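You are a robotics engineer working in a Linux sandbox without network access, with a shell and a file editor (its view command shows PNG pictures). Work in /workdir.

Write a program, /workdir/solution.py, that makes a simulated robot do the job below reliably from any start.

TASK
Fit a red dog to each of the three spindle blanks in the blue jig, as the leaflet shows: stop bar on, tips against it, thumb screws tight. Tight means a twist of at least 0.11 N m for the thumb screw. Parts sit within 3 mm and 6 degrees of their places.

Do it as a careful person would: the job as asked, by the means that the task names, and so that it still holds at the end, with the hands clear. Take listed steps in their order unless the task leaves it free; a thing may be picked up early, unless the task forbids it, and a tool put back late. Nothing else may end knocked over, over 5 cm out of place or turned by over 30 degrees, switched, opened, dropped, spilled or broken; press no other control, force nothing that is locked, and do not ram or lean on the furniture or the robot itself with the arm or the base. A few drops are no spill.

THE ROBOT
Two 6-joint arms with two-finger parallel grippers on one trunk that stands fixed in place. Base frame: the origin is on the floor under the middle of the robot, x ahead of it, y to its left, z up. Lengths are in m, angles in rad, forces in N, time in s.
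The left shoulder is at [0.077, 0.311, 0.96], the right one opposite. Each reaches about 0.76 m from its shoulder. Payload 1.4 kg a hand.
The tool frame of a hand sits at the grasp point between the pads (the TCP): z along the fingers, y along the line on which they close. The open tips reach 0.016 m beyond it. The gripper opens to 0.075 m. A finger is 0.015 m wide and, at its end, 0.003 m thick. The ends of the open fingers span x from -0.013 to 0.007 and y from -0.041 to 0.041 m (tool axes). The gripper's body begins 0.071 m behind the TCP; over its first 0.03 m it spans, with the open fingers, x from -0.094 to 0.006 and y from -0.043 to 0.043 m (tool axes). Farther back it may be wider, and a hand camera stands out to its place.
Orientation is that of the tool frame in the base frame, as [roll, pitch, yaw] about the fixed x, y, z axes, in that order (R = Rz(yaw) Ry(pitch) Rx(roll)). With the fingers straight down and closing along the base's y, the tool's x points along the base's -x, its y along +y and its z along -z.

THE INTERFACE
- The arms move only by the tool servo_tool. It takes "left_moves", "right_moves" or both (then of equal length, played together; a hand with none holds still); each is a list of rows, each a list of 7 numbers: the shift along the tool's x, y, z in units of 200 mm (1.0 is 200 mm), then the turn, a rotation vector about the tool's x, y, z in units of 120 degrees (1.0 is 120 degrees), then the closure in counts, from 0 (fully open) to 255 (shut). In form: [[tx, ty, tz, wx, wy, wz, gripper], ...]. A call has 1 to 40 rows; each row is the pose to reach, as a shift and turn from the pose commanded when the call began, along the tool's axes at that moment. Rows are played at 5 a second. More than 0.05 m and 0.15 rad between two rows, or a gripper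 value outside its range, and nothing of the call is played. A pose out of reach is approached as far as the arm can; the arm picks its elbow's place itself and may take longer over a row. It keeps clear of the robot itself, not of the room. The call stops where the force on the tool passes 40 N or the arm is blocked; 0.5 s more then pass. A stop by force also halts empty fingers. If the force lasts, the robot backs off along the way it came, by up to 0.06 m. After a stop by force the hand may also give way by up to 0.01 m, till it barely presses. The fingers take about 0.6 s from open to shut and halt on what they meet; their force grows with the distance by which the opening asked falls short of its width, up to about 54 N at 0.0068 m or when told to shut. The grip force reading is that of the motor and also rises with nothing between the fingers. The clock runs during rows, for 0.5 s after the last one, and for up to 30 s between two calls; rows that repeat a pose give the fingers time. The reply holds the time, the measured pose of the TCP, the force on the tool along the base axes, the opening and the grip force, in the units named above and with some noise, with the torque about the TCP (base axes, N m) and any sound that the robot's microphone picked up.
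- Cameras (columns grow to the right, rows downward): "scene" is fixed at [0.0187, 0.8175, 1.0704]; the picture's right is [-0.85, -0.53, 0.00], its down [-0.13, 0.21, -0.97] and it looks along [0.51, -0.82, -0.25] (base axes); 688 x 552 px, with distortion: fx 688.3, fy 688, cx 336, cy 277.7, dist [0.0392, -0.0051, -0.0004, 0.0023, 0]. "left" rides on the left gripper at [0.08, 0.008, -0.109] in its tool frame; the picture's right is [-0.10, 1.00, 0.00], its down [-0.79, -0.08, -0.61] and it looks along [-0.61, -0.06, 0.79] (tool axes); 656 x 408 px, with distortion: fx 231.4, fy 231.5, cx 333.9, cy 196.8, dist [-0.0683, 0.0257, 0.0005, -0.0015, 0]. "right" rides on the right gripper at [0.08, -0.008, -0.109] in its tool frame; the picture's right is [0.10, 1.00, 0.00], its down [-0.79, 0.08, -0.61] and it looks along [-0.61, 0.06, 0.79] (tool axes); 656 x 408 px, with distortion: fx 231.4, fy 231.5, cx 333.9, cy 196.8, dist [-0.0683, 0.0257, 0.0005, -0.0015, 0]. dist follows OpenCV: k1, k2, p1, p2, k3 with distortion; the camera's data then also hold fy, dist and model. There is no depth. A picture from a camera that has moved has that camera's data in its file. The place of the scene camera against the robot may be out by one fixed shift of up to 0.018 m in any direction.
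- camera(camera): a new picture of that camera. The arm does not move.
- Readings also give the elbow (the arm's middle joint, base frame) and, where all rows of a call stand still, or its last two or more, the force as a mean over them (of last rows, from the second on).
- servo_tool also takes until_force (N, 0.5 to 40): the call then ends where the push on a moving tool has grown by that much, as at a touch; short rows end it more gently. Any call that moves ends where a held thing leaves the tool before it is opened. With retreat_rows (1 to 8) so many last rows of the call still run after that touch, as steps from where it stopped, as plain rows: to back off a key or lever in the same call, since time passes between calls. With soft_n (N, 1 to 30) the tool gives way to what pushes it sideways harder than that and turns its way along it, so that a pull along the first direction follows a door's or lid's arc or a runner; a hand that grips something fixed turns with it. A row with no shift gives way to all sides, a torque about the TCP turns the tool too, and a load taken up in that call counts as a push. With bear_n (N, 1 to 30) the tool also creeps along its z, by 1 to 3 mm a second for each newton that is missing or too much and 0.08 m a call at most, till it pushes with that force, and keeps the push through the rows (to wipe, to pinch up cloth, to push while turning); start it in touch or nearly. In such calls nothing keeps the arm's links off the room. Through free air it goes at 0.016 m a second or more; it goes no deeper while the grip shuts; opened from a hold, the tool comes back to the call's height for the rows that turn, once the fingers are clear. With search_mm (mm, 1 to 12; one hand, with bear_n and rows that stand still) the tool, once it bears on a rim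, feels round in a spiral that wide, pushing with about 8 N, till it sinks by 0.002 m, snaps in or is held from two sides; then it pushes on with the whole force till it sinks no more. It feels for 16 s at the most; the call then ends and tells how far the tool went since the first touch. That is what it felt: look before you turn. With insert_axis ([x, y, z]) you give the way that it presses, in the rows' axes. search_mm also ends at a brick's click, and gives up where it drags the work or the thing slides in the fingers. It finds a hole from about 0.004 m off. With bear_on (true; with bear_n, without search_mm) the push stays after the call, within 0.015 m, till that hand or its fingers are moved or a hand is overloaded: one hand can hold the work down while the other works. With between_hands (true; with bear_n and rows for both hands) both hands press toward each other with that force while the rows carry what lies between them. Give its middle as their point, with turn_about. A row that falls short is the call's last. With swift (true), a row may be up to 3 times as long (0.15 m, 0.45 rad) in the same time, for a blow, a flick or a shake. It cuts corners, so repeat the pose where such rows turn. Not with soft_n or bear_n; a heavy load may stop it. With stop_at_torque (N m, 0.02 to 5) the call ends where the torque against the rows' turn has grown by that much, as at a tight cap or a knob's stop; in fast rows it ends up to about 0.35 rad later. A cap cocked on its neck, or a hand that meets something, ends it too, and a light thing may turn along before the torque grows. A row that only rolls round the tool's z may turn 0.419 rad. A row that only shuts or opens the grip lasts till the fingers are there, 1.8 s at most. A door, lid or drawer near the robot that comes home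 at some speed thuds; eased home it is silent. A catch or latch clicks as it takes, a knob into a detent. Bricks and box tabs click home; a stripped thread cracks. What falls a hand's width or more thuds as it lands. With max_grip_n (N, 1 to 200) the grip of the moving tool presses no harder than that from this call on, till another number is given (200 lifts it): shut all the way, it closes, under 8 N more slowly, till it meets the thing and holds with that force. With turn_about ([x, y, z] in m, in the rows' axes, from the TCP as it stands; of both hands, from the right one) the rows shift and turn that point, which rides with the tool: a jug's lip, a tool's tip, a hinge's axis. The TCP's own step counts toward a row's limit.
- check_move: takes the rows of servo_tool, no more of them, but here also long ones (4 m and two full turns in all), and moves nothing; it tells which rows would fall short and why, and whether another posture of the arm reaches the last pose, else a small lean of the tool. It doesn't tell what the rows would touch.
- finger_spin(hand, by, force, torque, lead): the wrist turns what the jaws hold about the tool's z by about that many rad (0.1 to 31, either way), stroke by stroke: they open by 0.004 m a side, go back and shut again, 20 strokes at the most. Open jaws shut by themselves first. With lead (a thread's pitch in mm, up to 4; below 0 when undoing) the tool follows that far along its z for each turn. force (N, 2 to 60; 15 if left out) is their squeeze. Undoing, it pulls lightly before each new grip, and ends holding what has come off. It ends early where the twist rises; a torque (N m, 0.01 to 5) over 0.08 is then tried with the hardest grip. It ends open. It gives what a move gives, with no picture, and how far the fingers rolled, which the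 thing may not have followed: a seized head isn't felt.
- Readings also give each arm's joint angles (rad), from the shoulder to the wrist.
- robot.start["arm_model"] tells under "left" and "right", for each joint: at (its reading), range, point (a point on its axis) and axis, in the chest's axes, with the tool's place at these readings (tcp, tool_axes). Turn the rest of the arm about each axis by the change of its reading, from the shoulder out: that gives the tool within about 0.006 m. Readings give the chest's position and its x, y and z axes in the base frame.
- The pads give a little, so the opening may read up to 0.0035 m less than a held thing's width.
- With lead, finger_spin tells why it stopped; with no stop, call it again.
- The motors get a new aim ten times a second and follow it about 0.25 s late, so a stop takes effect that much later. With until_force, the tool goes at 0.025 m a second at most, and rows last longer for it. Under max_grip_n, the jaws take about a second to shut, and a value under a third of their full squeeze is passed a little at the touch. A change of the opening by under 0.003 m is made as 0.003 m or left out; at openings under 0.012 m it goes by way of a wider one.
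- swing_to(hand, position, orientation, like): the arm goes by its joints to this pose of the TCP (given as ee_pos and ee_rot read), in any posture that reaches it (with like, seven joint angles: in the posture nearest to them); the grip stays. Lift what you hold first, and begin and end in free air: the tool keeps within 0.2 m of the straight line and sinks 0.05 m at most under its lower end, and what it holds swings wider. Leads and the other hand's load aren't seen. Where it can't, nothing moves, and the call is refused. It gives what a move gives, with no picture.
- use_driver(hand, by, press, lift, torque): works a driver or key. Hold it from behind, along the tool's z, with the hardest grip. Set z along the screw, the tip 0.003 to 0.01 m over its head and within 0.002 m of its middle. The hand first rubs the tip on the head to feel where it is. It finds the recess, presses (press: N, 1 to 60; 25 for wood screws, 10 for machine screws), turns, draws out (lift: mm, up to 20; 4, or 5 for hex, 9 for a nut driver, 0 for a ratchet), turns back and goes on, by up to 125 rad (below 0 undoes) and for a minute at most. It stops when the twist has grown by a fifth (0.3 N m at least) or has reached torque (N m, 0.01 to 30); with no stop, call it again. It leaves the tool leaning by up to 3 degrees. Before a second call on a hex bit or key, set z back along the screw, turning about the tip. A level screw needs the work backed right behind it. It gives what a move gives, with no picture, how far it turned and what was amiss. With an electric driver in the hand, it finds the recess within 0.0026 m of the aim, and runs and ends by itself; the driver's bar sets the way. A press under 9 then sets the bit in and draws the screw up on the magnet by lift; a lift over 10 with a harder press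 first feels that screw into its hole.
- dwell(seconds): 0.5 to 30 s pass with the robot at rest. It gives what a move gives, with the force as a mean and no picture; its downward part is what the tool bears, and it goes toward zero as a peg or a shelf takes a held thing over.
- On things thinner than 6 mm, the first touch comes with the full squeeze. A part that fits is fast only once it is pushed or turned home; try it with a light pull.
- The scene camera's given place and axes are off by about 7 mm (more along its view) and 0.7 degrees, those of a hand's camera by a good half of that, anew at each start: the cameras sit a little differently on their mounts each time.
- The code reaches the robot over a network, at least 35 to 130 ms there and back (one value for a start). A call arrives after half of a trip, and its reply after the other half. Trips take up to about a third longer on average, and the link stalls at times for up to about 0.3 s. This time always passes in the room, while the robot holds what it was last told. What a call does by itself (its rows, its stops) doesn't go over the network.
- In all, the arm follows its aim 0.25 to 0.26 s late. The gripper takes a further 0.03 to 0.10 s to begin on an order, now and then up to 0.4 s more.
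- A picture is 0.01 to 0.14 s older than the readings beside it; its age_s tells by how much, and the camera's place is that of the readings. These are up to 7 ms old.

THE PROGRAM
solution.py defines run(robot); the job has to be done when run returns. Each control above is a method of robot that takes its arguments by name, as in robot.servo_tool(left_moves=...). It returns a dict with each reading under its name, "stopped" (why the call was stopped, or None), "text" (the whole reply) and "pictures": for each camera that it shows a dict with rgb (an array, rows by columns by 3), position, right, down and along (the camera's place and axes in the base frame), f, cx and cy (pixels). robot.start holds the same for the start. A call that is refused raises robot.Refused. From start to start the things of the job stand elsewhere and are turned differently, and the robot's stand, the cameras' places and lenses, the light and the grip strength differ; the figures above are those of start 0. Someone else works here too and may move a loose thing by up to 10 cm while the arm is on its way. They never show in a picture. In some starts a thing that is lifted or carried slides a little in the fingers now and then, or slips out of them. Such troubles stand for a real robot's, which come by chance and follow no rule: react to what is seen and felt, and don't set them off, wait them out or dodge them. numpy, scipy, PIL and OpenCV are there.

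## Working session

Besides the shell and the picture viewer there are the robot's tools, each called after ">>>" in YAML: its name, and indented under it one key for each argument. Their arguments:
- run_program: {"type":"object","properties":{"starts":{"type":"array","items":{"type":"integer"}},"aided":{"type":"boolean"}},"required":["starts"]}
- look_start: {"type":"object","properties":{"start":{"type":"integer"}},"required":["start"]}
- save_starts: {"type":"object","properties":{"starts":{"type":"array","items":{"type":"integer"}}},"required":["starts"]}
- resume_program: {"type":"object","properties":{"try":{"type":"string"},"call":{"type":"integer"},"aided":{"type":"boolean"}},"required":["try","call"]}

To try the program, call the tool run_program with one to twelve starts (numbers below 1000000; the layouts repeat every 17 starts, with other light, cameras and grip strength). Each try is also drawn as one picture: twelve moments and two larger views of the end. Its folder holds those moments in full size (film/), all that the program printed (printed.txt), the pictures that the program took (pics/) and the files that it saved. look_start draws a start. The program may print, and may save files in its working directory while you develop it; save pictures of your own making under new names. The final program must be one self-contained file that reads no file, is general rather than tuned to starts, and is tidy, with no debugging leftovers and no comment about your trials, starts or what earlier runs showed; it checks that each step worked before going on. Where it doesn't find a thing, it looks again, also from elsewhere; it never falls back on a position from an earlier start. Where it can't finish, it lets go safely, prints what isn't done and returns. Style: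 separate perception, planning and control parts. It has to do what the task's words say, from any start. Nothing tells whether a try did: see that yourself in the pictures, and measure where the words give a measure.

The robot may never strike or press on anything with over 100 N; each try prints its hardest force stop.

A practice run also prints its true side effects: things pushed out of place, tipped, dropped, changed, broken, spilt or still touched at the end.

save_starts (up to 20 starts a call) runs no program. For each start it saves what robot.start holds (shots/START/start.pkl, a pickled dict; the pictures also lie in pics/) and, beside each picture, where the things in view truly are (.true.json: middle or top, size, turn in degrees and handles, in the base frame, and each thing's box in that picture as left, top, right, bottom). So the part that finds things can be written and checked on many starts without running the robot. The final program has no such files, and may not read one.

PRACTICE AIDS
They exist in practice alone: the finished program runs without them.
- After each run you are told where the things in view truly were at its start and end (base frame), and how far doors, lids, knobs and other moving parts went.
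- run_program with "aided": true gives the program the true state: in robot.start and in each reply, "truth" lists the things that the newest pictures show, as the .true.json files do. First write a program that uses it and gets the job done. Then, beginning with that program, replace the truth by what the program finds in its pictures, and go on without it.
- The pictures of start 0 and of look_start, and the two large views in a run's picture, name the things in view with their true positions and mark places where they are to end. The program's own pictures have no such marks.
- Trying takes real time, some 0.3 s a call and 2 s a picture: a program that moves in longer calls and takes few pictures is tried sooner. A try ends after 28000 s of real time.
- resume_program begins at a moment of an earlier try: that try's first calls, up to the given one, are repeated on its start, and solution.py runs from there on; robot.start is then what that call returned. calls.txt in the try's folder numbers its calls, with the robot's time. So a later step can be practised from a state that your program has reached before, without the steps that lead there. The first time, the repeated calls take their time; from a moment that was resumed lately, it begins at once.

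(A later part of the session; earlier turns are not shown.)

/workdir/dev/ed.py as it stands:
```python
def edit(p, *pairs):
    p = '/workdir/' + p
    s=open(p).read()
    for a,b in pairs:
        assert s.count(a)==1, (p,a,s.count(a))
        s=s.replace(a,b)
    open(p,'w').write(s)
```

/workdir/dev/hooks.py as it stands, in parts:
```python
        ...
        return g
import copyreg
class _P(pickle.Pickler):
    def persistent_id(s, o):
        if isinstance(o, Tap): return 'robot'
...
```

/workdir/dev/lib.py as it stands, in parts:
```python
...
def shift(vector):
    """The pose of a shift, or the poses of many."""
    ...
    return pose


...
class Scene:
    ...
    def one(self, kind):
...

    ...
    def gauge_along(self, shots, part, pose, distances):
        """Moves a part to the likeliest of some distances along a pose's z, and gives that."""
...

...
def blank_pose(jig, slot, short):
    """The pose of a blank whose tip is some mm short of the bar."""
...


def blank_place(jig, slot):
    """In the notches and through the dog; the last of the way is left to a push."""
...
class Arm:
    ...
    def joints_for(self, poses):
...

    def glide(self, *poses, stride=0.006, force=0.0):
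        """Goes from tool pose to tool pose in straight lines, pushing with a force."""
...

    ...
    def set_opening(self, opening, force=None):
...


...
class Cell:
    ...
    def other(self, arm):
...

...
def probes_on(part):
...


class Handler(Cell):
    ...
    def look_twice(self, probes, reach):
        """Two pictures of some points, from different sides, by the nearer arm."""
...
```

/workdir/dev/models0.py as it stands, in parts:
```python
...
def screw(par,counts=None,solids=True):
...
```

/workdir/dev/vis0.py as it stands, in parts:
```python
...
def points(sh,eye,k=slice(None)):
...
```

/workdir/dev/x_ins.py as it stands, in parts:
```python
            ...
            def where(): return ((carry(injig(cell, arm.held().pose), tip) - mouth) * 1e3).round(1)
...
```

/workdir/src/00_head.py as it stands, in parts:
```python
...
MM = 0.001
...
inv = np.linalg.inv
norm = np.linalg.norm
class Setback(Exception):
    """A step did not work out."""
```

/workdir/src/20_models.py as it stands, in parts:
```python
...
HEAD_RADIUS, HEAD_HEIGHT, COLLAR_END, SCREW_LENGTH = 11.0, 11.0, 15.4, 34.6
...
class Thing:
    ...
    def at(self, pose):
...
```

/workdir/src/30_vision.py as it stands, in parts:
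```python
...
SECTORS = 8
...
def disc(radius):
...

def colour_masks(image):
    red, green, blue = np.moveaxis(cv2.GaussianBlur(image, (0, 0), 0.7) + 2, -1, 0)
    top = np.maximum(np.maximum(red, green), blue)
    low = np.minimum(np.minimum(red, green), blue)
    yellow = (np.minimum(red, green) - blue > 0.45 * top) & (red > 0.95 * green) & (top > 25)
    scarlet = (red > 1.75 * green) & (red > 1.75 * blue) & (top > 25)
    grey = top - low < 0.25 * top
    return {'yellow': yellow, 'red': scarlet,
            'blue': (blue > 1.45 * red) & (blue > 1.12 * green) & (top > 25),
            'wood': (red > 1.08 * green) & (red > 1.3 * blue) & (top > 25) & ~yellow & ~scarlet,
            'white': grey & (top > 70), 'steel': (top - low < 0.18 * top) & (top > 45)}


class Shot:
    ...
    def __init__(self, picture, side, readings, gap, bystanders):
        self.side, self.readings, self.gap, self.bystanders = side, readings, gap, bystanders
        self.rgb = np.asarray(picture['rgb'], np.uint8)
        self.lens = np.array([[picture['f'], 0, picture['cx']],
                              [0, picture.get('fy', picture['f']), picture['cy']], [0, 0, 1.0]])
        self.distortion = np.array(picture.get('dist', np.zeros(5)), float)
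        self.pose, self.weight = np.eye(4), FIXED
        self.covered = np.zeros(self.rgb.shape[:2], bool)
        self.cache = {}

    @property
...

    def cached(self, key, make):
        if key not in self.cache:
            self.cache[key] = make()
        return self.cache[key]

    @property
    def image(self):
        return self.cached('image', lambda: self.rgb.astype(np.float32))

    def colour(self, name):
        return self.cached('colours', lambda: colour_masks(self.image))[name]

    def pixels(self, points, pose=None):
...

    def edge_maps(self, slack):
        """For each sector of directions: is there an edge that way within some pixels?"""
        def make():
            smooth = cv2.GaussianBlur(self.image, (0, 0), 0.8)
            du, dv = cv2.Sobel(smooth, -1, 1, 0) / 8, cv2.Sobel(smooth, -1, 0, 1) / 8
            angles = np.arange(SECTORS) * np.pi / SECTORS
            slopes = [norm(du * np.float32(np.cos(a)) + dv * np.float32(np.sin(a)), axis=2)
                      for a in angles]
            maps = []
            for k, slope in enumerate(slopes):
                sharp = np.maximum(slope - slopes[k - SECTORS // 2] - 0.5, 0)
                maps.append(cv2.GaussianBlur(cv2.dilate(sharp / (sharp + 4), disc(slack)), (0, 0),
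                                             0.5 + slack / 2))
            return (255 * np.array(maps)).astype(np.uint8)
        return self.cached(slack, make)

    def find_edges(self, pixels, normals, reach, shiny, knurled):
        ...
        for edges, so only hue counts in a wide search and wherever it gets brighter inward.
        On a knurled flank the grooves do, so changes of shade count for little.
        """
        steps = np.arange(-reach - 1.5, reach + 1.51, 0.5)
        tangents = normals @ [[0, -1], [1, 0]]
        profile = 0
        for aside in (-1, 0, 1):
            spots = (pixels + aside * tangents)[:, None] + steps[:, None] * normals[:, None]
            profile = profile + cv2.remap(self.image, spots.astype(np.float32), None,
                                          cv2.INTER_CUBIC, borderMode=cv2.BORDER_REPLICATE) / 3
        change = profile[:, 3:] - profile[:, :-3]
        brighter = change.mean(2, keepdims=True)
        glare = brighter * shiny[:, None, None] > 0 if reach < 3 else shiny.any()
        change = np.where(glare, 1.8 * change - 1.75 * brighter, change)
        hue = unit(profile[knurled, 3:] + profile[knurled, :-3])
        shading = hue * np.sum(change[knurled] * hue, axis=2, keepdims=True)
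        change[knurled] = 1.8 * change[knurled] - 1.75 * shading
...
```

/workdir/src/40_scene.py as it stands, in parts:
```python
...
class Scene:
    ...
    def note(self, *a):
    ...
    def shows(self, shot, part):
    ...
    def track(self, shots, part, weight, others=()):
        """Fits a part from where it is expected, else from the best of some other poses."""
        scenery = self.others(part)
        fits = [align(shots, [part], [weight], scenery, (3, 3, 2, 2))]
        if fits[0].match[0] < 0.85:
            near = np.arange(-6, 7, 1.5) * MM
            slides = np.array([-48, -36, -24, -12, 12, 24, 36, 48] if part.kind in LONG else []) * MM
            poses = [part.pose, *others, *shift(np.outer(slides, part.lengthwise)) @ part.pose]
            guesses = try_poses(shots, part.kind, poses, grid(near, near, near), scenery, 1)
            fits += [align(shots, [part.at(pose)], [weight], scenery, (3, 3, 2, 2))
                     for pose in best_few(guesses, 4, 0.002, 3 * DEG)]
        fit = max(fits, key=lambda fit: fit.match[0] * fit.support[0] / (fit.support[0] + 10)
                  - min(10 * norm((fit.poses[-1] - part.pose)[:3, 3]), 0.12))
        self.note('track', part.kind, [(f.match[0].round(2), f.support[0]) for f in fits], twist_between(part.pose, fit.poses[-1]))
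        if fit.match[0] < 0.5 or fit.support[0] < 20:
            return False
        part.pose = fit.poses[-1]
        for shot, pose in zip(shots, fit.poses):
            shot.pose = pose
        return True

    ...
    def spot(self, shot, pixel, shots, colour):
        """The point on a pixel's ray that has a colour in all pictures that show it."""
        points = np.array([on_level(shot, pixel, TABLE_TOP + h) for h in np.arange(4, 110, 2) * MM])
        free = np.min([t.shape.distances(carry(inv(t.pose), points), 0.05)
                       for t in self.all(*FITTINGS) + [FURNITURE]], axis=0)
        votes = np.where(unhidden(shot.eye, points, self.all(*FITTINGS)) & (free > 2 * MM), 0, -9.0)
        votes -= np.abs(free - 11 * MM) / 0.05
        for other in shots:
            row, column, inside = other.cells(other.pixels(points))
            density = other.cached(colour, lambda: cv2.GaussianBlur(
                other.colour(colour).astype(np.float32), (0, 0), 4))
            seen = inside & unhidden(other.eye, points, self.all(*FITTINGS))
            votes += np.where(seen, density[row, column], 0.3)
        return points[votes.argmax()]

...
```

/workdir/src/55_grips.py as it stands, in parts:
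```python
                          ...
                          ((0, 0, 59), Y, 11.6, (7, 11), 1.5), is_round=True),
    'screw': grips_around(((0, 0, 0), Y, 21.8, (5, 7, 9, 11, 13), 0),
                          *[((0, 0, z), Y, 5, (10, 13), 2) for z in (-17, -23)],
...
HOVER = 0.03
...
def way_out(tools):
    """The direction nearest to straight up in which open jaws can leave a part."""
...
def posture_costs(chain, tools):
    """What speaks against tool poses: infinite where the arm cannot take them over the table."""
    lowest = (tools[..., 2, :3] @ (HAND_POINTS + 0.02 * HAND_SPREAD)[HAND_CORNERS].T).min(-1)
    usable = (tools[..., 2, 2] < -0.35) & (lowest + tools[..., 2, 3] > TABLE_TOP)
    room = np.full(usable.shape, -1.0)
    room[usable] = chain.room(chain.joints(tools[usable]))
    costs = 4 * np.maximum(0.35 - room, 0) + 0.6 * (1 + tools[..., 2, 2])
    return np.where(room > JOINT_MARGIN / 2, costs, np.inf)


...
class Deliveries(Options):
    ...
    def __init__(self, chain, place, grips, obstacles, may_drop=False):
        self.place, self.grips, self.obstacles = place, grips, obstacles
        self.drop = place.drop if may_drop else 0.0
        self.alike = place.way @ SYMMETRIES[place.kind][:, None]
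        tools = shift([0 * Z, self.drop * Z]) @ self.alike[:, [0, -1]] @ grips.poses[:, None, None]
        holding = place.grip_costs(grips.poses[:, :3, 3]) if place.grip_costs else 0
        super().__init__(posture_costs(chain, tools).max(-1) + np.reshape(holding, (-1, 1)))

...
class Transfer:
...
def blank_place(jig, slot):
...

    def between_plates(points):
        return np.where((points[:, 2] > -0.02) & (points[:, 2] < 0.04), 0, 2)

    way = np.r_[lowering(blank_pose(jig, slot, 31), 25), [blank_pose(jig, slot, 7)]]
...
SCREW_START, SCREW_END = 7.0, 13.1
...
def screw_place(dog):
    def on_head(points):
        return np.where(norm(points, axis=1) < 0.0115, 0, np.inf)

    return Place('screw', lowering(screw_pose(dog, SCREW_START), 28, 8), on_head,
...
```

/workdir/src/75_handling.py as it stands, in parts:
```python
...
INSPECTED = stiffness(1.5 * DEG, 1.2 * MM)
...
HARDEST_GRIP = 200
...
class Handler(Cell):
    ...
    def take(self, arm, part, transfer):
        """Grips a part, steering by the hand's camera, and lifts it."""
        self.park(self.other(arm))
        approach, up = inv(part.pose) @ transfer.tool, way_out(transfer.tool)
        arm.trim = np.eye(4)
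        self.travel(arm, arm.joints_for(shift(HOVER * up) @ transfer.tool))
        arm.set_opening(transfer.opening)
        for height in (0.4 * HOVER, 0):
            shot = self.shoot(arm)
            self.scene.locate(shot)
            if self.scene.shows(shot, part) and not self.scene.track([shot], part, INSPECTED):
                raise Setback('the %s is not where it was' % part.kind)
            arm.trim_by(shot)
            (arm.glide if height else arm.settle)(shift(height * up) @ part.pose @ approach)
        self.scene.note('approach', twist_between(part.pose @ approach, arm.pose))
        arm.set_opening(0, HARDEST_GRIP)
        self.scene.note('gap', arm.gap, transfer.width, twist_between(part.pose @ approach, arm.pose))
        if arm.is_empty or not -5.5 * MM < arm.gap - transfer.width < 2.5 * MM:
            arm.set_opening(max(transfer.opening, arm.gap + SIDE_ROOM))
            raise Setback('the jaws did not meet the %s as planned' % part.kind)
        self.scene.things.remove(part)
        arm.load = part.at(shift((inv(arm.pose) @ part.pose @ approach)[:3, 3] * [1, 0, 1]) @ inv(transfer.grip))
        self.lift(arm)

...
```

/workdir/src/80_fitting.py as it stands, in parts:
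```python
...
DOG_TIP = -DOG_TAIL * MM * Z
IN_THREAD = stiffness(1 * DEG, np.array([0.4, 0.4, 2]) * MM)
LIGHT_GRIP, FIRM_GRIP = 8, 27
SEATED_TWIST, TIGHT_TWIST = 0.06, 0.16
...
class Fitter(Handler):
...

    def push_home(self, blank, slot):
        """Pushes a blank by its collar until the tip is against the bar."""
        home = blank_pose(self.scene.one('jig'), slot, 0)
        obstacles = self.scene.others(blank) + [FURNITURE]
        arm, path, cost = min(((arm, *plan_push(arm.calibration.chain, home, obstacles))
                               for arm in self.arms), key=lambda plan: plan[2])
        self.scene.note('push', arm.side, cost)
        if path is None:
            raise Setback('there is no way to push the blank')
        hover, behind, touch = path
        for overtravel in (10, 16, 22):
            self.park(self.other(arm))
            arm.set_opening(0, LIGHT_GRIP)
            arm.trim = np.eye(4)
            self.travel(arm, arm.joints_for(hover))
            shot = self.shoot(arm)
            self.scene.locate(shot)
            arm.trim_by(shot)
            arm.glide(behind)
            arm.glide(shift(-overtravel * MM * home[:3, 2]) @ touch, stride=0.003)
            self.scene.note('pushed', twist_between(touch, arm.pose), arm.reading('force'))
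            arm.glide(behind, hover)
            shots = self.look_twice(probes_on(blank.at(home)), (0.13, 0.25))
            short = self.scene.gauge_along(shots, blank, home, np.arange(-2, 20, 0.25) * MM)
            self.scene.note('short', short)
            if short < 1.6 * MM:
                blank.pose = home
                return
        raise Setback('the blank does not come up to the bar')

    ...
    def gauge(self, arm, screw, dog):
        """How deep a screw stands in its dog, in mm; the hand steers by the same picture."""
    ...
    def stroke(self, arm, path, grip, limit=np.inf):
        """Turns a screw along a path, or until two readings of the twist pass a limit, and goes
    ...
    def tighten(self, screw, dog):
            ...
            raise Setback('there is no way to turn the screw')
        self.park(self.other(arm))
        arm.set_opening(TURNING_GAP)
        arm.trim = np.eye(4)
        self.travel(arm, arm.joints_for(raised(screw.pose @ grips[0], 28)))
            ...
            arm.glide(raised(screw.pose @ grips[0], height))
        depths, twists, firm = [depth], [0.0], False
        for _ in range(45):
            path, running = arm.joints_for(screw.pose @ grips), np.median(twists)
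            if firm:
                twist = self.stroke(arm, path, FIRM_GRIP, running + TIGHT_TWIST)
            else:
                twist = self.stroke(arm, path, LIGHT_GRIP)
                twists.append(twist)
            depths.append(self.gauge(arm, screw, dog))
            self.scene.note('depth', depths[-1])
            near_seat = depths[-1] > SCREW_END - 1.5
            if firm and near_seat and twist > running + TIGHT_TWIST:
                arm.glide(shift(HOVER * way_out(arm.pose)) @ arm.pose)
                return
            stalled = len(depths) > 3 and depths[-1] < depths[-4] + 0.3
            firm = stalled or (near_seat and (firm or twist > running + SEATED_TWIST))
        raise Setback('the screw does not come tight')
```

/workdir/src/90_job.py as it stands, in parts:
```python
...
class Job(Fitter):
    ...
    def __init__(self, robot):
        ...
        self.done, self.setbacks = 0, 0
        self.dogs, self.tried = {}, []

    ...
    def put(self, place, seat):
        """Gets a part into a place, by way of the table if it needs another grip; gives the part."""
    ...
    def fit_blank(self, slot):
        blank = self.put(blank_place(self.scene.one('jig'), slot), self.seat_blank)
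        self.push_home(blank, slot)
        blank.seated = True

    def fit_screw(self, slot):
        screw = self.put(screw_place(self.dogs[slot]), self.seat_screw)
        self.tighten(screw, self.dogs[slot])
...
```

```bash
cd /workdir; python3 - <<'E'
exec(open('/workdir/dev/ed.py').read())
edit('src/00_head.py',("import copy\n","import copy\nimport functools\n"))
edit('src/30_vision.py',
("""        self.cache = {}
""",""),
("""    def cached(self, key, make):
        if key not in self.cache:
            self.cache[key] = make()
        return self.cache[key]

    @property
    def image(self):
        return self.cached('image', lambda: self.rgb.astype(np.float32))

    def colour(self, name):
        return self.cached('colours', lambda: colour_masks(self.image))[name]
""","""    @functools.lru_cache(3)
    def image(self):
        return self.rgb.astype(np.float32)

    @functools.lru_cache(60)
    def colour(self, name):
        return colour_mask(self.image(), name)
"""),
("""def colour_masks(image):""","""def colour_mask(image, name):"""),
("""'steel': (top - low < 0.18 * top) & (top > 45)}""","""'steel': (top - low < 0.18 * top) & (top > 45)}[name]"""),
("""    def edge_maps(self, slack):
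        \"\"\"For each sector of directions: is there an edge that way within some pixels?\"\"\"
        def make():
            smooth = cv2.GaussianBlur(self.image, (0, 0), 0.8)
            du, dv = cv2.Sobel(smooth, -1, 1, 0) / 8, cv2.Sobel(smooth, -1, 0, 1) / 8
            angles = np.arange(SECTORS) * np.pi / SECTORS
            slopes = [norm(du * np.float32(np.cos(a)) + dv * np.float32(np.sin(a)), axis=2)
                      for a in angles]
            maps = []
            for k, slope in enumerate(slopes):
                sharp = np.maximum(slope - slopes[k - SECTORS // 2] - 0.5, 0)
                maps.append(cv2.GaussianBlur(cv2.dilate(sharp / (sharp + 4), disc(slack)), (0, 0),
                                             0.5 + slack / 2))
            return (255 * np.array(maps)).astype(np.uint8)
        return self.cached(slack, make)
""","""    @functools.lru_cache(9)
    def edge_maps(self, slack):
        \"\"\"For each sector of directions: is there an edge that way within some pixels?\"\"\"
        smooth = cv2.GaussianBlur(self.image(), (0, 0), 0.8)
        du, dv = cv2.Sobel(smooth, -1, 1, 0) / 8, cv2.Sobel(smooth, -1, 0, 1) / 8
        slopes = [norm(du * np.float32(np.cos(a)) + dv * np.float32(np.sin(a)), axis=2)
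                  for a in np.arange(SECTORS) * np.pi / SECTORS]
        maps = []
        for k, slope in enumerate(slopes):
            sharp = np.maximum(slope - slopes[k - SECTORS // 2] - 0.5, 0)
            near = cv2.dilate(sharp / (sharp + 4), disc(slack))
            maps.append((255 * cv2.GaussianBlur(near, (0, 0), 0.5 + slack / 2)).astype(np.uint8))
        return np.array(maps)
"""),
("cv2.remap(self.image, spots","cv2.remap(self.image(), spots"))
edit('src/40_scene.py',
("""            density = other.cached(colour, lambda: cv2.GaussianBlur(
                other.colour(colour).astype(np.float32), (0, 0), 4))
""","""            density = cv2.GaussianBlur(other.colour(colour).astype(np.float32), (0, 0), 4)
"""),
("min(10 * norm((fit.poses[-1] - part.pose)[:3, 3]), 0.12))","min(15 * norm((fit.poses[-1] - part.pose)[:3, 3]), 0.15))"))
edit('src/75_handling.py',
("""            if self.scene.shows(shot, part) and not self.scene.track([shot], part, INSPECTED):
                raise Setback('the %s is not where it was' % part.kind)
""","""            lost = self.scene.shows(shot, part) and not self.scene.track([shot], part, INSPECTED)
            if lost or norm((part.pose @ approach - transfer.tool)[:3, 3]) > 0.01:
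                raise Setback('the %s is not where it was' % part.kind)
"""),
("""        arm.set_opening(0, HARDEST_GRIP)
        self.scene.note('gap'""","""        if norm((part.pose @ approach - arm.pose)[:3, 3]) > 0.012:
            raise Setback('the hand does not get to the %s' % part.kind)
        arm.set_opening(0, HARDEST_GRIP)
        self.scene.note('gap'"""),
("""        arm.load = part.at(shift((inv(arm.pose) @ part.pose @ approach)[:3, 3] * [1, 0, 1]) @ inv(transfer.grip))
""","""        miss = np.clip((inv(arm.pose) @ part.pose @ approach)[:3, 3], -4 * MM, 4 * MM)
        arm.load = part.at(shift(miss * [1, 0, 1]) @ inv(transfer.grip))
"""))
edit('src/55_grips.py',
("""    costs = 4 * np.maximum(0.35 - room, 0) + 0.6 * (1 + tools[..., 2, 2])
""","""    flatness = 1 + tools[..., 2, 2]
    costs = 4 * np.maximum(0.35 - room, 0) + 0.6 * flatness + 8 * np.maximum(flatness - 0.47, 0)
"""),
("place.grip_costs(grips.poses[:, :3, 3])","place.grip_costs(grips)"),
("""    def between_plates(points):
        return np.where((points[:, 2] > -0.02) & (points[:, 2] < 0.04), 0, 2)
""","""    def between_plates(grips):
        return np.where(np.abs(grips.poses[:, 2, 3] - 0.01) < 0.03, 0, 2)
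"""),
("""    def on_head(points):
        return np.where(norm(points, axis=1) < 0.0115, 0, np.inf)
""","""    def on_head(grips):
        return np.where(np.abs(grips.widths - 2 * HEAD_RADIUS * MM) < 3.5 * MM, 0, np.inf)
"""),
("((0, 0, 0), Y, 21.8, (5","((0, 0, 0), Y, 2 * HEAD_RADIUS, (5"))
edit('src/80_fitting.py',
("""        depths, twists, firm = [depth], [0.0], False
        for _ in range(45):
            path, running = arm.joints_for(screw.pose @ grips), np.median(twists)
            if firm:
                twist = self.stroke(arm, path, FIRM_GRIP, running + TIGHT_TWIST)
            else:
                twist = self.stroke(arm, path, LIGHT_GRIP)
                twists.append(twist)
            depths.append(self.gauge(arm, screw, dog))
            self.scene.note('depth', depths[-1])
            near_seat = depths[-1] > SCREW_END - 1.5
            if firm and near_seat and twist > running + TIGHT_TWIST:
                arm.glide(shift(HOVER * way_out(arm.pose)) @ arm.pose)
                return
            stalled = len(depths) > 3 and depths[-1] < depths[-4] + 0.3
            firm = stalled or (near_seat and (firm or twist > running + SEATED_TWIST))
        raise Setback('the screw does not come tight')
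""","""        depths, twists, grip = [depth], [0.0], LIGHT_GRIP
        for _ in range(45):
            path, running = arm.joints_for(screw.pose @ grips), np.median(twists)
            firm = grip > LIGHT_GRIP
            twist = self.stroke(arm, path, grip, running + TIGHT_TWIST if firm else np.inf)
            twists += [] if firm else [twist]
            depths.append(self.gauge(arm, screw, dog))
            self.scene.note('depth', depths[-1])
            near_seat = depths[-1] > SCREW_END - 1.5
            if firm and near_seat and twist > running + TIGHT_TWIST:
                arm.glide(shift(HOVER * way_out(arm.pose)) @ arm.pose)
                return
            if near_seat and twist > running + SEATED_TWIST:
                grip = max(grip + GRIP_STEP, FIRM_GRIP)
            elif not (firm and near_seat):
                stalled = len(depths) > 3 and depths[-1] < depths[-4] + 0.3
                grip = FIRM_GRIP if stalled else LIGHT_GRIP
        raise Setback('the screw does not come tight')
"""),
("LIGHT_GRIP, FIRM_GRIP = 8, 27","LIGHT_GRIP, FIRM_GRIP, GRIP_STEP = 8, 27, 4"),
("GRIP_STEP = 8, 27, 4","GRIP_STEP = 8, 27, 9"))
E
grep -n "cached\|\.image\b" src/*.py dev/hooks.py; grep -h -E "stroke|depth" runs/034_start9/notes.txt | cut -c1-120 | paste - - | sed -n '1,200p' | awk '{print}' | cut -c1-150 | tail -32
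```

```text
src/30_vision.py:57:        return colour_mask(self.image(), name)
src/30_vision.py:116:        smooth = cv2.GaussianBlur(self.image(), (0, 0), 0.8)
src/30_vision.py:139:            profile = profile + cv2.remap(self.image(), spots.astype(np.float32), None,
#795 stroke 8 25 0.0213 (0) [-2.6  1.   0. ]	#799 depth 11.44
#801 stroke 8 25 0.0214 (0.01) [-3.1  0.1  0.6]	#805 depth 11.76
#807 stroke 8 25 0.0213 (0.03) [-3.6  0.1  0.1]	#811 depth 12.18
#813 stroke 8 25 0.0213 (-0.03) [-2.8 -0.4  0.5]	#817 depth 12.61
#819 stroke 8 25 0.0214 (0.01) [-2.4  0.   0.5]	#823 depth 12.99
#825 stroke 8 25 0.0214 (0.06) [-1.9  0.1  0.5]	#829 depth 13.34
#831 stroke 8 25 0.0214 (0.02) [-1.5 -1.5  0.6]	#835 depth 13.35
#837 stroke 8 25 0.0214 (0.04) [-1.7 -0.5  0.2]	#841 depth 13.37
#843 stroke 8 25 0.0216 (0.01) [-1.5  0.7  0.2]	#847 depth 13.38
#854 stroke 27 25 0.0209 (0.21 0.23) [-1.8  0.4  2.2]	#858 depth 13.45
#1072 strokes left 22.93 25	#1080 stroke 8 25 0.0214 (0) [ 0.7 -1.7  0.7]
#1084 depth 7.712	#1086 stroke 8 25 0.0213 (0.05) [ 0.1  1.  -0.1]
#1090 depth 8.082	#1092 stroke 8 25 0.0214 (0.04) [ 0.3 -1.2  1. ]
#1096 depth 8.446	#1098 stroke 8 25 0.0213 (0.06) [-0.4  0.3 -0.3]
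#1102 depth 8.884	#1104 stroke 8 25 0.0213 (0.03) [ 0.5 -0.3  1.2]
#1108 depth 9.334	#1110 stroke 8 25 0.0213 (0.04) [ 1.3 -0.2  0.9]
#1114 depth 9.738	#1116 stroke 8 25 0.0213 (0.03) [ 1.3 -1.4  1. ]
#1120 depth 10.11	#1122 stroke 8 25 0.0213 (-0.01) [2.1 0.4 1.1]
#1126 depth 10.45	#1128 stroke 8 25 0.0213 (0.02) [ 1.7 -1.1  1.3]
#1132 depth 10.88	#1134 stroke 8 25 0.0214 (0.08) [1.3 0.2 2.5]
#1138 depth 11.18	#1140 stroke 8 25 0.0214 (0.03) [ 2.3 -1.3  0.4]
#1144 depth 11.64	#1146 stroke 8 25 0.0214 (0.06) [ 4.  -0.8  1. ]
#1150 depth 11.99	#1152 stroke 8 25 0.0214 (0.03) [ 1.3 -0.4  1.5]
#1156 depth 12.39	#1158 stroke 8 25 0.0213 (0.03) [ 2.3 -0.7  1.6]
#1162 depth 12.88	#1164 stroke 8 25 0.0214 (0.02) [ 2.2 -1.8  1.1]
#1168 depth 13.17	#1170 stroke 8 25 0.0214 (0.08) [0.8 0.4 1. ]
#1174 depth 13.45	#1176 stroke 8 25 0.0213 (0.11) [ 1.2 -0.6  0.3]
#1180 depth 13.46	#1187 stroke 27 25 0.0209 (0.12 0.11) [ 1.6 -2.   1.1]
#1191 depth 13.43	#1198 stroke 27 25 0.0207 (0.19 0.14) [ 0.8 -0.3  0.4]
#1202 depth 13.52	#1209 stroke 27 25 0.0209 (0.15 0.13) [ 1.  -0.1  0.2]
#1213 depth 13.45	#1216 stroke 27 9 0.0209 (0.21 0.21) [-0.3  0.2  1.6]
#1220 depth 13.41	
```

```bash
cd /workdir; python3 - <<'E'
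exec(open('/workdir/dev/ed.py').read())
edit('src/80_fitting.py',
("""    def push_home(self, blank, slot):
""","""    def is_home(self, blank, slot):
        \"\"\"Sees whether the tip of a blank is against the bar.\"\"\"
        home = blank_pose(self.scene.one('jig'), slot, 0)
        shots = self.look_twice(probes_on(blank.at(home)), (0.13, 0.25))
        short = self.scene.gauge_along(shots, blank, home, np.arange(-2, 20, 0.25) * MM)
        self.scene.note('short', short)
        if short < TIP_GAP:
            blank.pose = home
        return short < TIP_GAP

    def push_home(self, blank, slot):
"""),
("""            shots = self.look_twice(probes_on(blank.at(home)), (0.13, 0.25))
            short = self.scene.gauge_along(shots, blank, home, np.arange(-2, 20, 0.25) * MM)
            self.scene.note('short', short)
            if short < 1.6 * MM:
                blank.pose = home
                return
""","""            if self.is_home(blank, slot):
                return
"""),
("IN_THREAD = ","TIP_GAP = 1.2 * MM\nIN_THREAD = "))
edit('src/90_job.py',
("self.dogs, self.tried = {}, []","self.dogs, self.blanks, self.tried = {}, {}, []"),
("""        blank = self.put(blank_place(self.scene.one('jig'), slot), self.seat_blank)
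        self.push_home(blank, slot)
        blank.seated = True

    def fit_screw(self, slot):
""","""        blank = self.blanks[slot] = self.put(blank_place(self.scene.one('jig'), slot), self.seat_blank)
        self.push_home(blank, slot)
        blank.seated = True

    def fit_screw(self, slot):
        \"\"\"Clamps a blank, once it is seen to lie against the bar still.\"\"\"
        blank = self.blanks[slot]
        if slot not in self.checked:
            blank.seated = blank.seated and self.is_home(blank, slot)
            if not blank.seated:
                self.fit_blank(slot)
            self.checked.add(slot)
"""),
("self.dogs, self.blanks, self.tried = {}, {}, []","self.dogs, self.blanks, self.checked, self.tried = {}, {}, set(), []"))
E
grep -h short runs/034_*/notes.txt | grep -v reach | awk '{printf "%.2f ", $3*1000}'; echo; sed -n '/^#2[34]/,/^#28/p' runs/034_start8/notes.txt | cut -c1-200 | head -24; echo; sed -n '/^checkpoint 341/,/^checkpoint 416/p' runs/034_start9/notes.txt | cut -c1-200; echo; sed -n '/^#94[0-9] app/,/^#99[0-9] hold/p' runs/034_start9/notes.txt | cut -c1-200;  sed -n '/^#684/,/^#760/p' runs/034_start10/notes.txt | cut -c1-200 | head -24
```

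```text
-0.75 -0.50 -0.50 -0.75 -0.25 -1.50 -0.25 -0.75 -0.50 -1.00 -0.50 0.25 -1.00 -1.00 -0.75 -0.25 
#238 approach rot [-0.02 -0.02 -0.16] mm [-0.56 -0.43 -1.16]
#239 gap 0.007 0.008 rot [-0.07 -0.36 -0.21] mm [ 0.89 -0.98 -0.69]
#241 hold ((0.91 134) (0.79 135) (0.91 134) (0.7 138)) rot [-0.1  -0.56 -0.31] mm [ 0.18 -0.14 -1.65]
#250 slid rot [0.61 0.08 0.7 ] mm [-1.1   4.25 -0.12] [-0.7 -1.9  0.5]
#255 confirm blank True rot [ 0.   -0.   -0.06] mm [ 0.22  2.52 -0.02]
#255 push right 0.08038
far blank: no clear path
checkpoint 255 setback clock 472.3 cpu 132
#267 adopt blank 0.7684 380 [596.6 -83.3 798.1] rpy [-89.9 -72.  178.1]
#267 push right 0.08038
#272 pushed rot [-1.16  0.01 -0.51] mm [0.73 1.92 0.97] [-1.5 -1.7  0.8]
#280 short -0.001

checkpoint 341 near_dog clock 583.3 cpu 140
#349 adopt blank 0.7418 426 [ 476.8 -135.7  770.1] rpy [179.3  89.8  73.2]
#349 plan left 0.7997 True [ -4.2   0.  -15.7] rpy [ 0. 60.  0.] (0.76 1.11 1.07 0.46 1.23 -1.08)
#363 approach rot [-0.33 -0.06  0.1 ] mm [ 0.7  -0.33  0.07]
#364 gap 0.007 0.008 rot [-0.42 -0.24  0.21] mm [ 1.3  -0.44  0.34]
#366 hold ((0.82 67) (0.72 58) (0.87 54) (0.78 69)) rot [-0.08  0.07 -0.14] mm [ 0.4  -0.02 -0.25]
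#375 slid rot [-0.46 -0.32 -0.29] mm [ 0.91 -7.88 -1.45] [ 3.  -4.1  0.1]
#376 slid rot [-0.59 -0.43 -0.29] mm [ 1.34 -8.08 -2.43] [ 0.3 -3.4  2. ]
#377 slid rot [-0.59 -0.43 -0.23] mm [ 1.35 -7.68 -2.63] [-0.3 -2.9  2.5]
#378 slid rot [-0.48 -0.45 -0.24] mm [ 1.64 -7.08 -2.55] [ 0.5 -5.3  0.9]
far blank: the blank does not slide through the dog
checkpoint 379 setback clock 649.8 cpu 152
#385 hold ((0.62 84) (0.83 69) (0.88 65) (0.82 66)) rot [0.34 2.43 0.6 ] mm [-5.27  0.04  3.35]
#387 hold ((0.87 75) (0.75 65) (0.85 68) (0.72 67)) rot [-0.06  0.01 -0.11] mm [ 0.01  0.16 -0.07]
#388 hold ((0.86 76) (0.7 71) (0.84 70) (0.9 70)) rot [-0.03  0.02 -0.06] mm [-0.03  0.04  0.05]
#397 slid rot [0.27 0.32 0.33] mm [ 0.76  1.81 -1.65] [ 3.1 -1.9  0.7]
#402 confirm blank True rot [-0.81 -0.   -0.56] mm [ 0.85 -0.07 -1.16]
#402 push left 0.1757
#408 pushed rot [-0.87 -0.15 -0.68] mm [-1.45  2.07 -1.63] [ 1.8 -2.  -0.9]
#416 short -0.001
checkpoint 416 far_blank clock 710.4 cpu 158

#947 approach rot [-0.46 -0.04 -0.3 ] mm [ 0.68 -2.47  1.81]
#948 gap 0.0206 0.0218 rot [-0.5  -0.08 -0.3 ] mm [ 0.69 -2.37  1.81]
#950 hold ((0.9 29) (0.96 71) (0.97 67) (0.98 42)) rot [ 0.72 12.77  0.51] mm [-1.03 -0.28  3.99]
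#959 tip miss [-26.7   13.01 -19.97] [-0.94  0.35  0.  ] (0.66 0.71 1.66 0.79 2.08 -1.52)
#967 tip miss [-26.66  13.28 -19.37] [-0.94  0.35  0.  ] (0.66 0.71 1.66 0.8 2.08 -1.52)
#975 tip miss [-20.65  -2.17 -19.38] [-0.94 -0.33  0.  ] (0.7 0.8 1.53 0.89 2.12 -1.45)
#983 tip miss [-21.29  20.45 -14.05] [-0.49  0.87  0.  ] (0.62 0.75 1.55 0.91 2.04 -1.47)
#991 tip miss [-24.91  10.79 -17.66] [-0.94  0.35  0.  ] (0.66 0.78 1.53 0.92 2.09 -1.41)
near thumb screw: the screw does not find its hole
checkpoint 992 setback clock 1843.7 cpu 252
#996 hold ((1 56) (1 31) (1 65) (1 39)) rot [ 1.15 -8.29  0.74] mm [-1.34  0.12  1.34]
#684 approach rot [-1.57 -0.56  0.48] mm [-2.49 -0.32  8.26]
#685 gap 0.0207 0.0218 rot [-1.57 -0.56  0.48] mm [-2.49 -0.32  8.26]
#687 hold ((0.82 110) (0.87 112) (0.8 138) (0.9 123)) rot [ 0.3  -4.1  -0.46] mm [ 1.24 -0.54 -4.27]
#698 tip miss [ 1.49  0.36 -0.88] [-0.88  0.47  0.  ] (0.32 0.66 1.93 -0.42 0.89 -0.49)
#706 tip miss [ 0.7   0.39 -0.2 ] [-0.88  0.47  0.  ] (0.35 0.64 1.83 -0.18 0.99 -0.55)
#714 tip miss [ 0.5  -0.96 -0.12] [-0.98 -0.2   0.  ] (0.38 0.63 1.83 -0.14 1.06 -0.6)
#722 tip miss [ 2.31  0.31 -0.73] [-0.37  0.93  0.  ] (0.29 0.68 1.88 -0.37 0.83 -0.44)
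#730 tip miss [3.19 4.57 0.32] [-0.88  0.47  0.  ] (0.33 0.65 1.82 -0.16 0.96 -0.55)
middle thumb screw: the screw does not find its hole
checkpoint 731 setback clock 1359.1 cpu 251
#736 hold ((0.74 124) (0.65 127) (0.67 111) (0.65 135)) rot [ 0.38 -2.67 -0.45] mm [ 0.71 -0.18 -0.3 ]
#737 hold ((0.73 122) (0.71 127) (0.72 124) (0.59 132)) rot [ 0.03  0.04 -0.04] mm [ 0.13  0.05 -0.2 ]
#748 tip miss [-0.45 -2.09 -0.63] [-0.88  0.47  0.  ] (0.33 0.65 1.87 -0.26 0.93 -0.51)
#756 tip miss [ 0.24 -1.97 -3.84] [-0.88  0.47  0.  ] (0.33 0.65 1.87 -0.25 0.94 -0.52)
#762 confirm screw True rot [-1.46 -1.55  0.  ] mm [-0.11 -0.23  0.  ]
#762 strokes left 15.85 23
#771 stroke 8 23 0.0212 (0.05) [-1.8  0.3  0.6]
#775 depth 7.347
#777 stroke 8 23 0.0212 (0) [-1.9  1.   0.3]
#781 depth 8.888
#783 stroke 8 23 0.0211 (0.04) [-3.3  1.   1.3]
#787 depth 9.107
#789 stroke 8 23 0.0212 (0.03) [-3.1  0.2  1.4]
#793 depth 8.424
```

```bash
cd /workdir; cat /tmp/mt.py; ls runs/034_start9/tr_9[3-6]*.jpg runs/034_start10/tr_{69,70,71,72,73}*.jpg; python3 /tmp/mt.py runs/034_start9 933 935 955 959 963 967
```

```text
import sys
from PIL import Image
d=sys.argv[1]; fs=['/workdir/runs/%s/tr_%03d.jpg'%(d,int(n)) for n in sys.argv[2:]]
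ims=[Image.open(f) for f in fs]
ims=[i.resize((i.width*3//4,i.height*3//4)) for i in ims]
w,h=max(i.width for i in ims),ims[0].height
c=1620//w
W=Image.new('RGB',(c*w,h*((len(ims)+c-1)//c)))
for k,i in enumerate(ims): W.paste(i,((k%c)*w,(k//c)*h))
W.save('/tmp/a.png')
runs/034_start10/tr_694.jpg
runs/034_start10/tr_698.jpg
runs/034_start10/tr_702.jpg
runs/034_start10/tr_706.jpg
runs/034_start10/tr_710.jpg
runs/034_start10/tr_714.jpg
runs/034_start10/tr_718.jpg
runs/034_start10/tr_722.jpg
runs/034_start10/tr_726.jpg
runs/034_start10/tr_730.jpg
runs/034_start9/tr_933.jpg
runs/034_start9/tr_935.jpg
runs/034_start9/tr_955.jpg
runs/034_start9/tr_959.jpg
runs/034_start9/tr_963.jpg
runs/034_start9/tr_967.jpgTraceback (most recent call last):
  File "/tmp/mt.py", line 4, in <module>
    ims=[Image.open(f) for f in fs]
         ~~~~~~~~~~^^^
    fp = builtins.open(filename, "rb")
FileNotFoundError: [Errno 2] No such file or directory: '/workdir/runs/runs/034_start9/tr_933.jpg'
```

View /tmp/a.png

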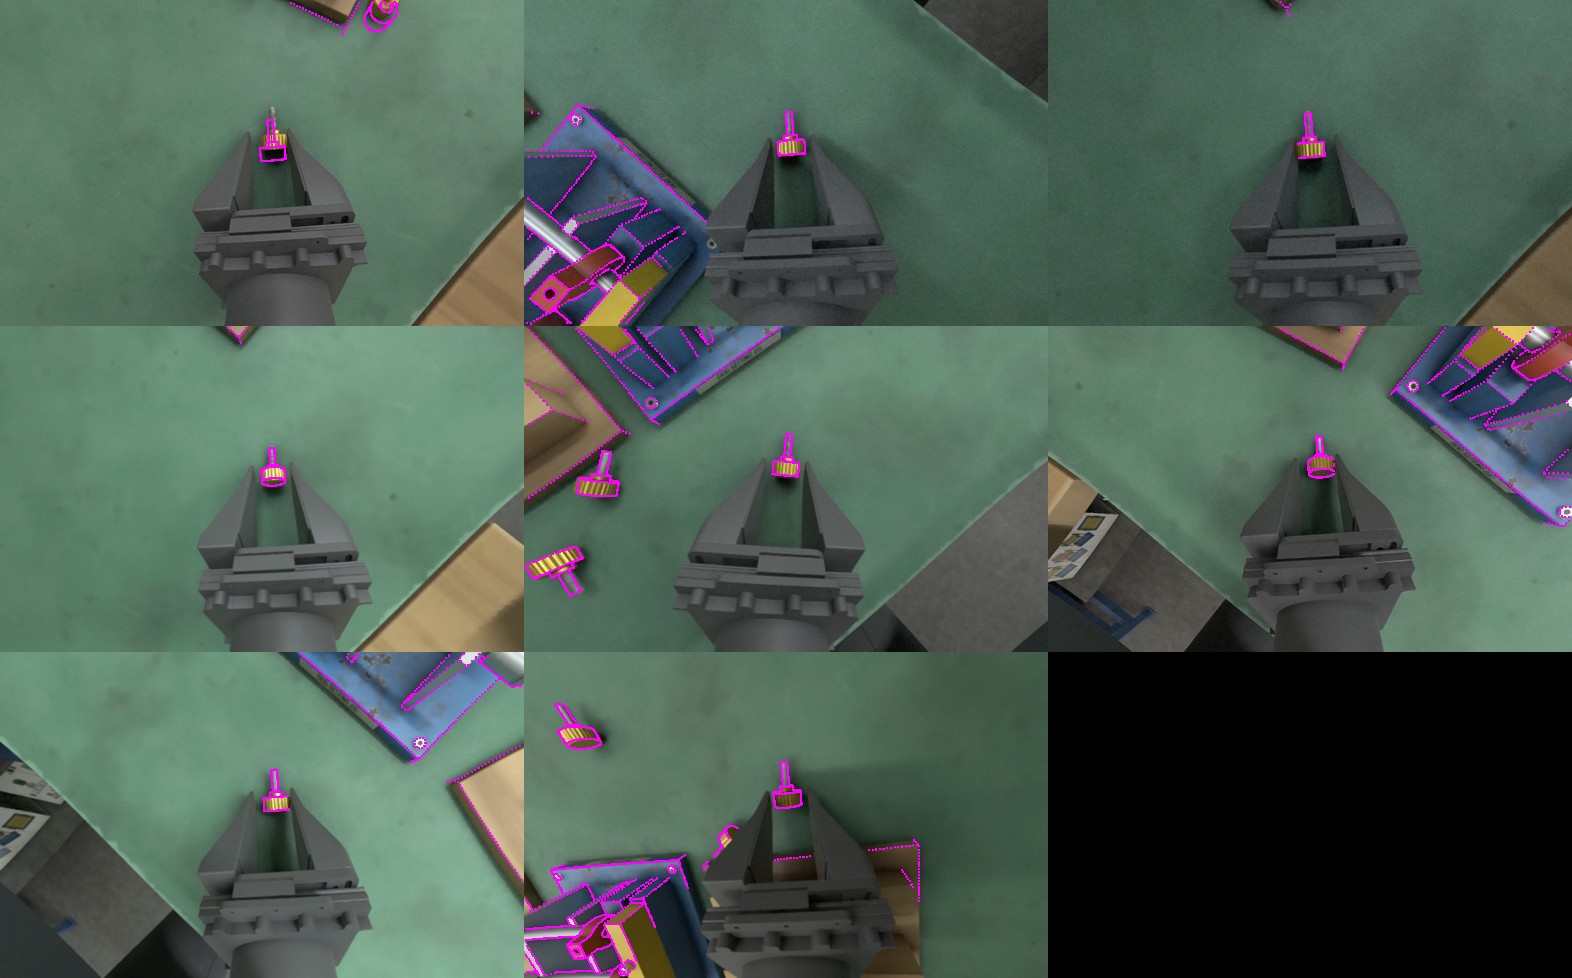

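```bash
cd /workdir; python3 /tmp/mt.py 034_start9 955 959 963 967; cp /tmp/a.png /tmp/b.png;  python3 /tmp/mt.py 034_start10 694 698 706 714 722 730
```

```text
(no output)
```

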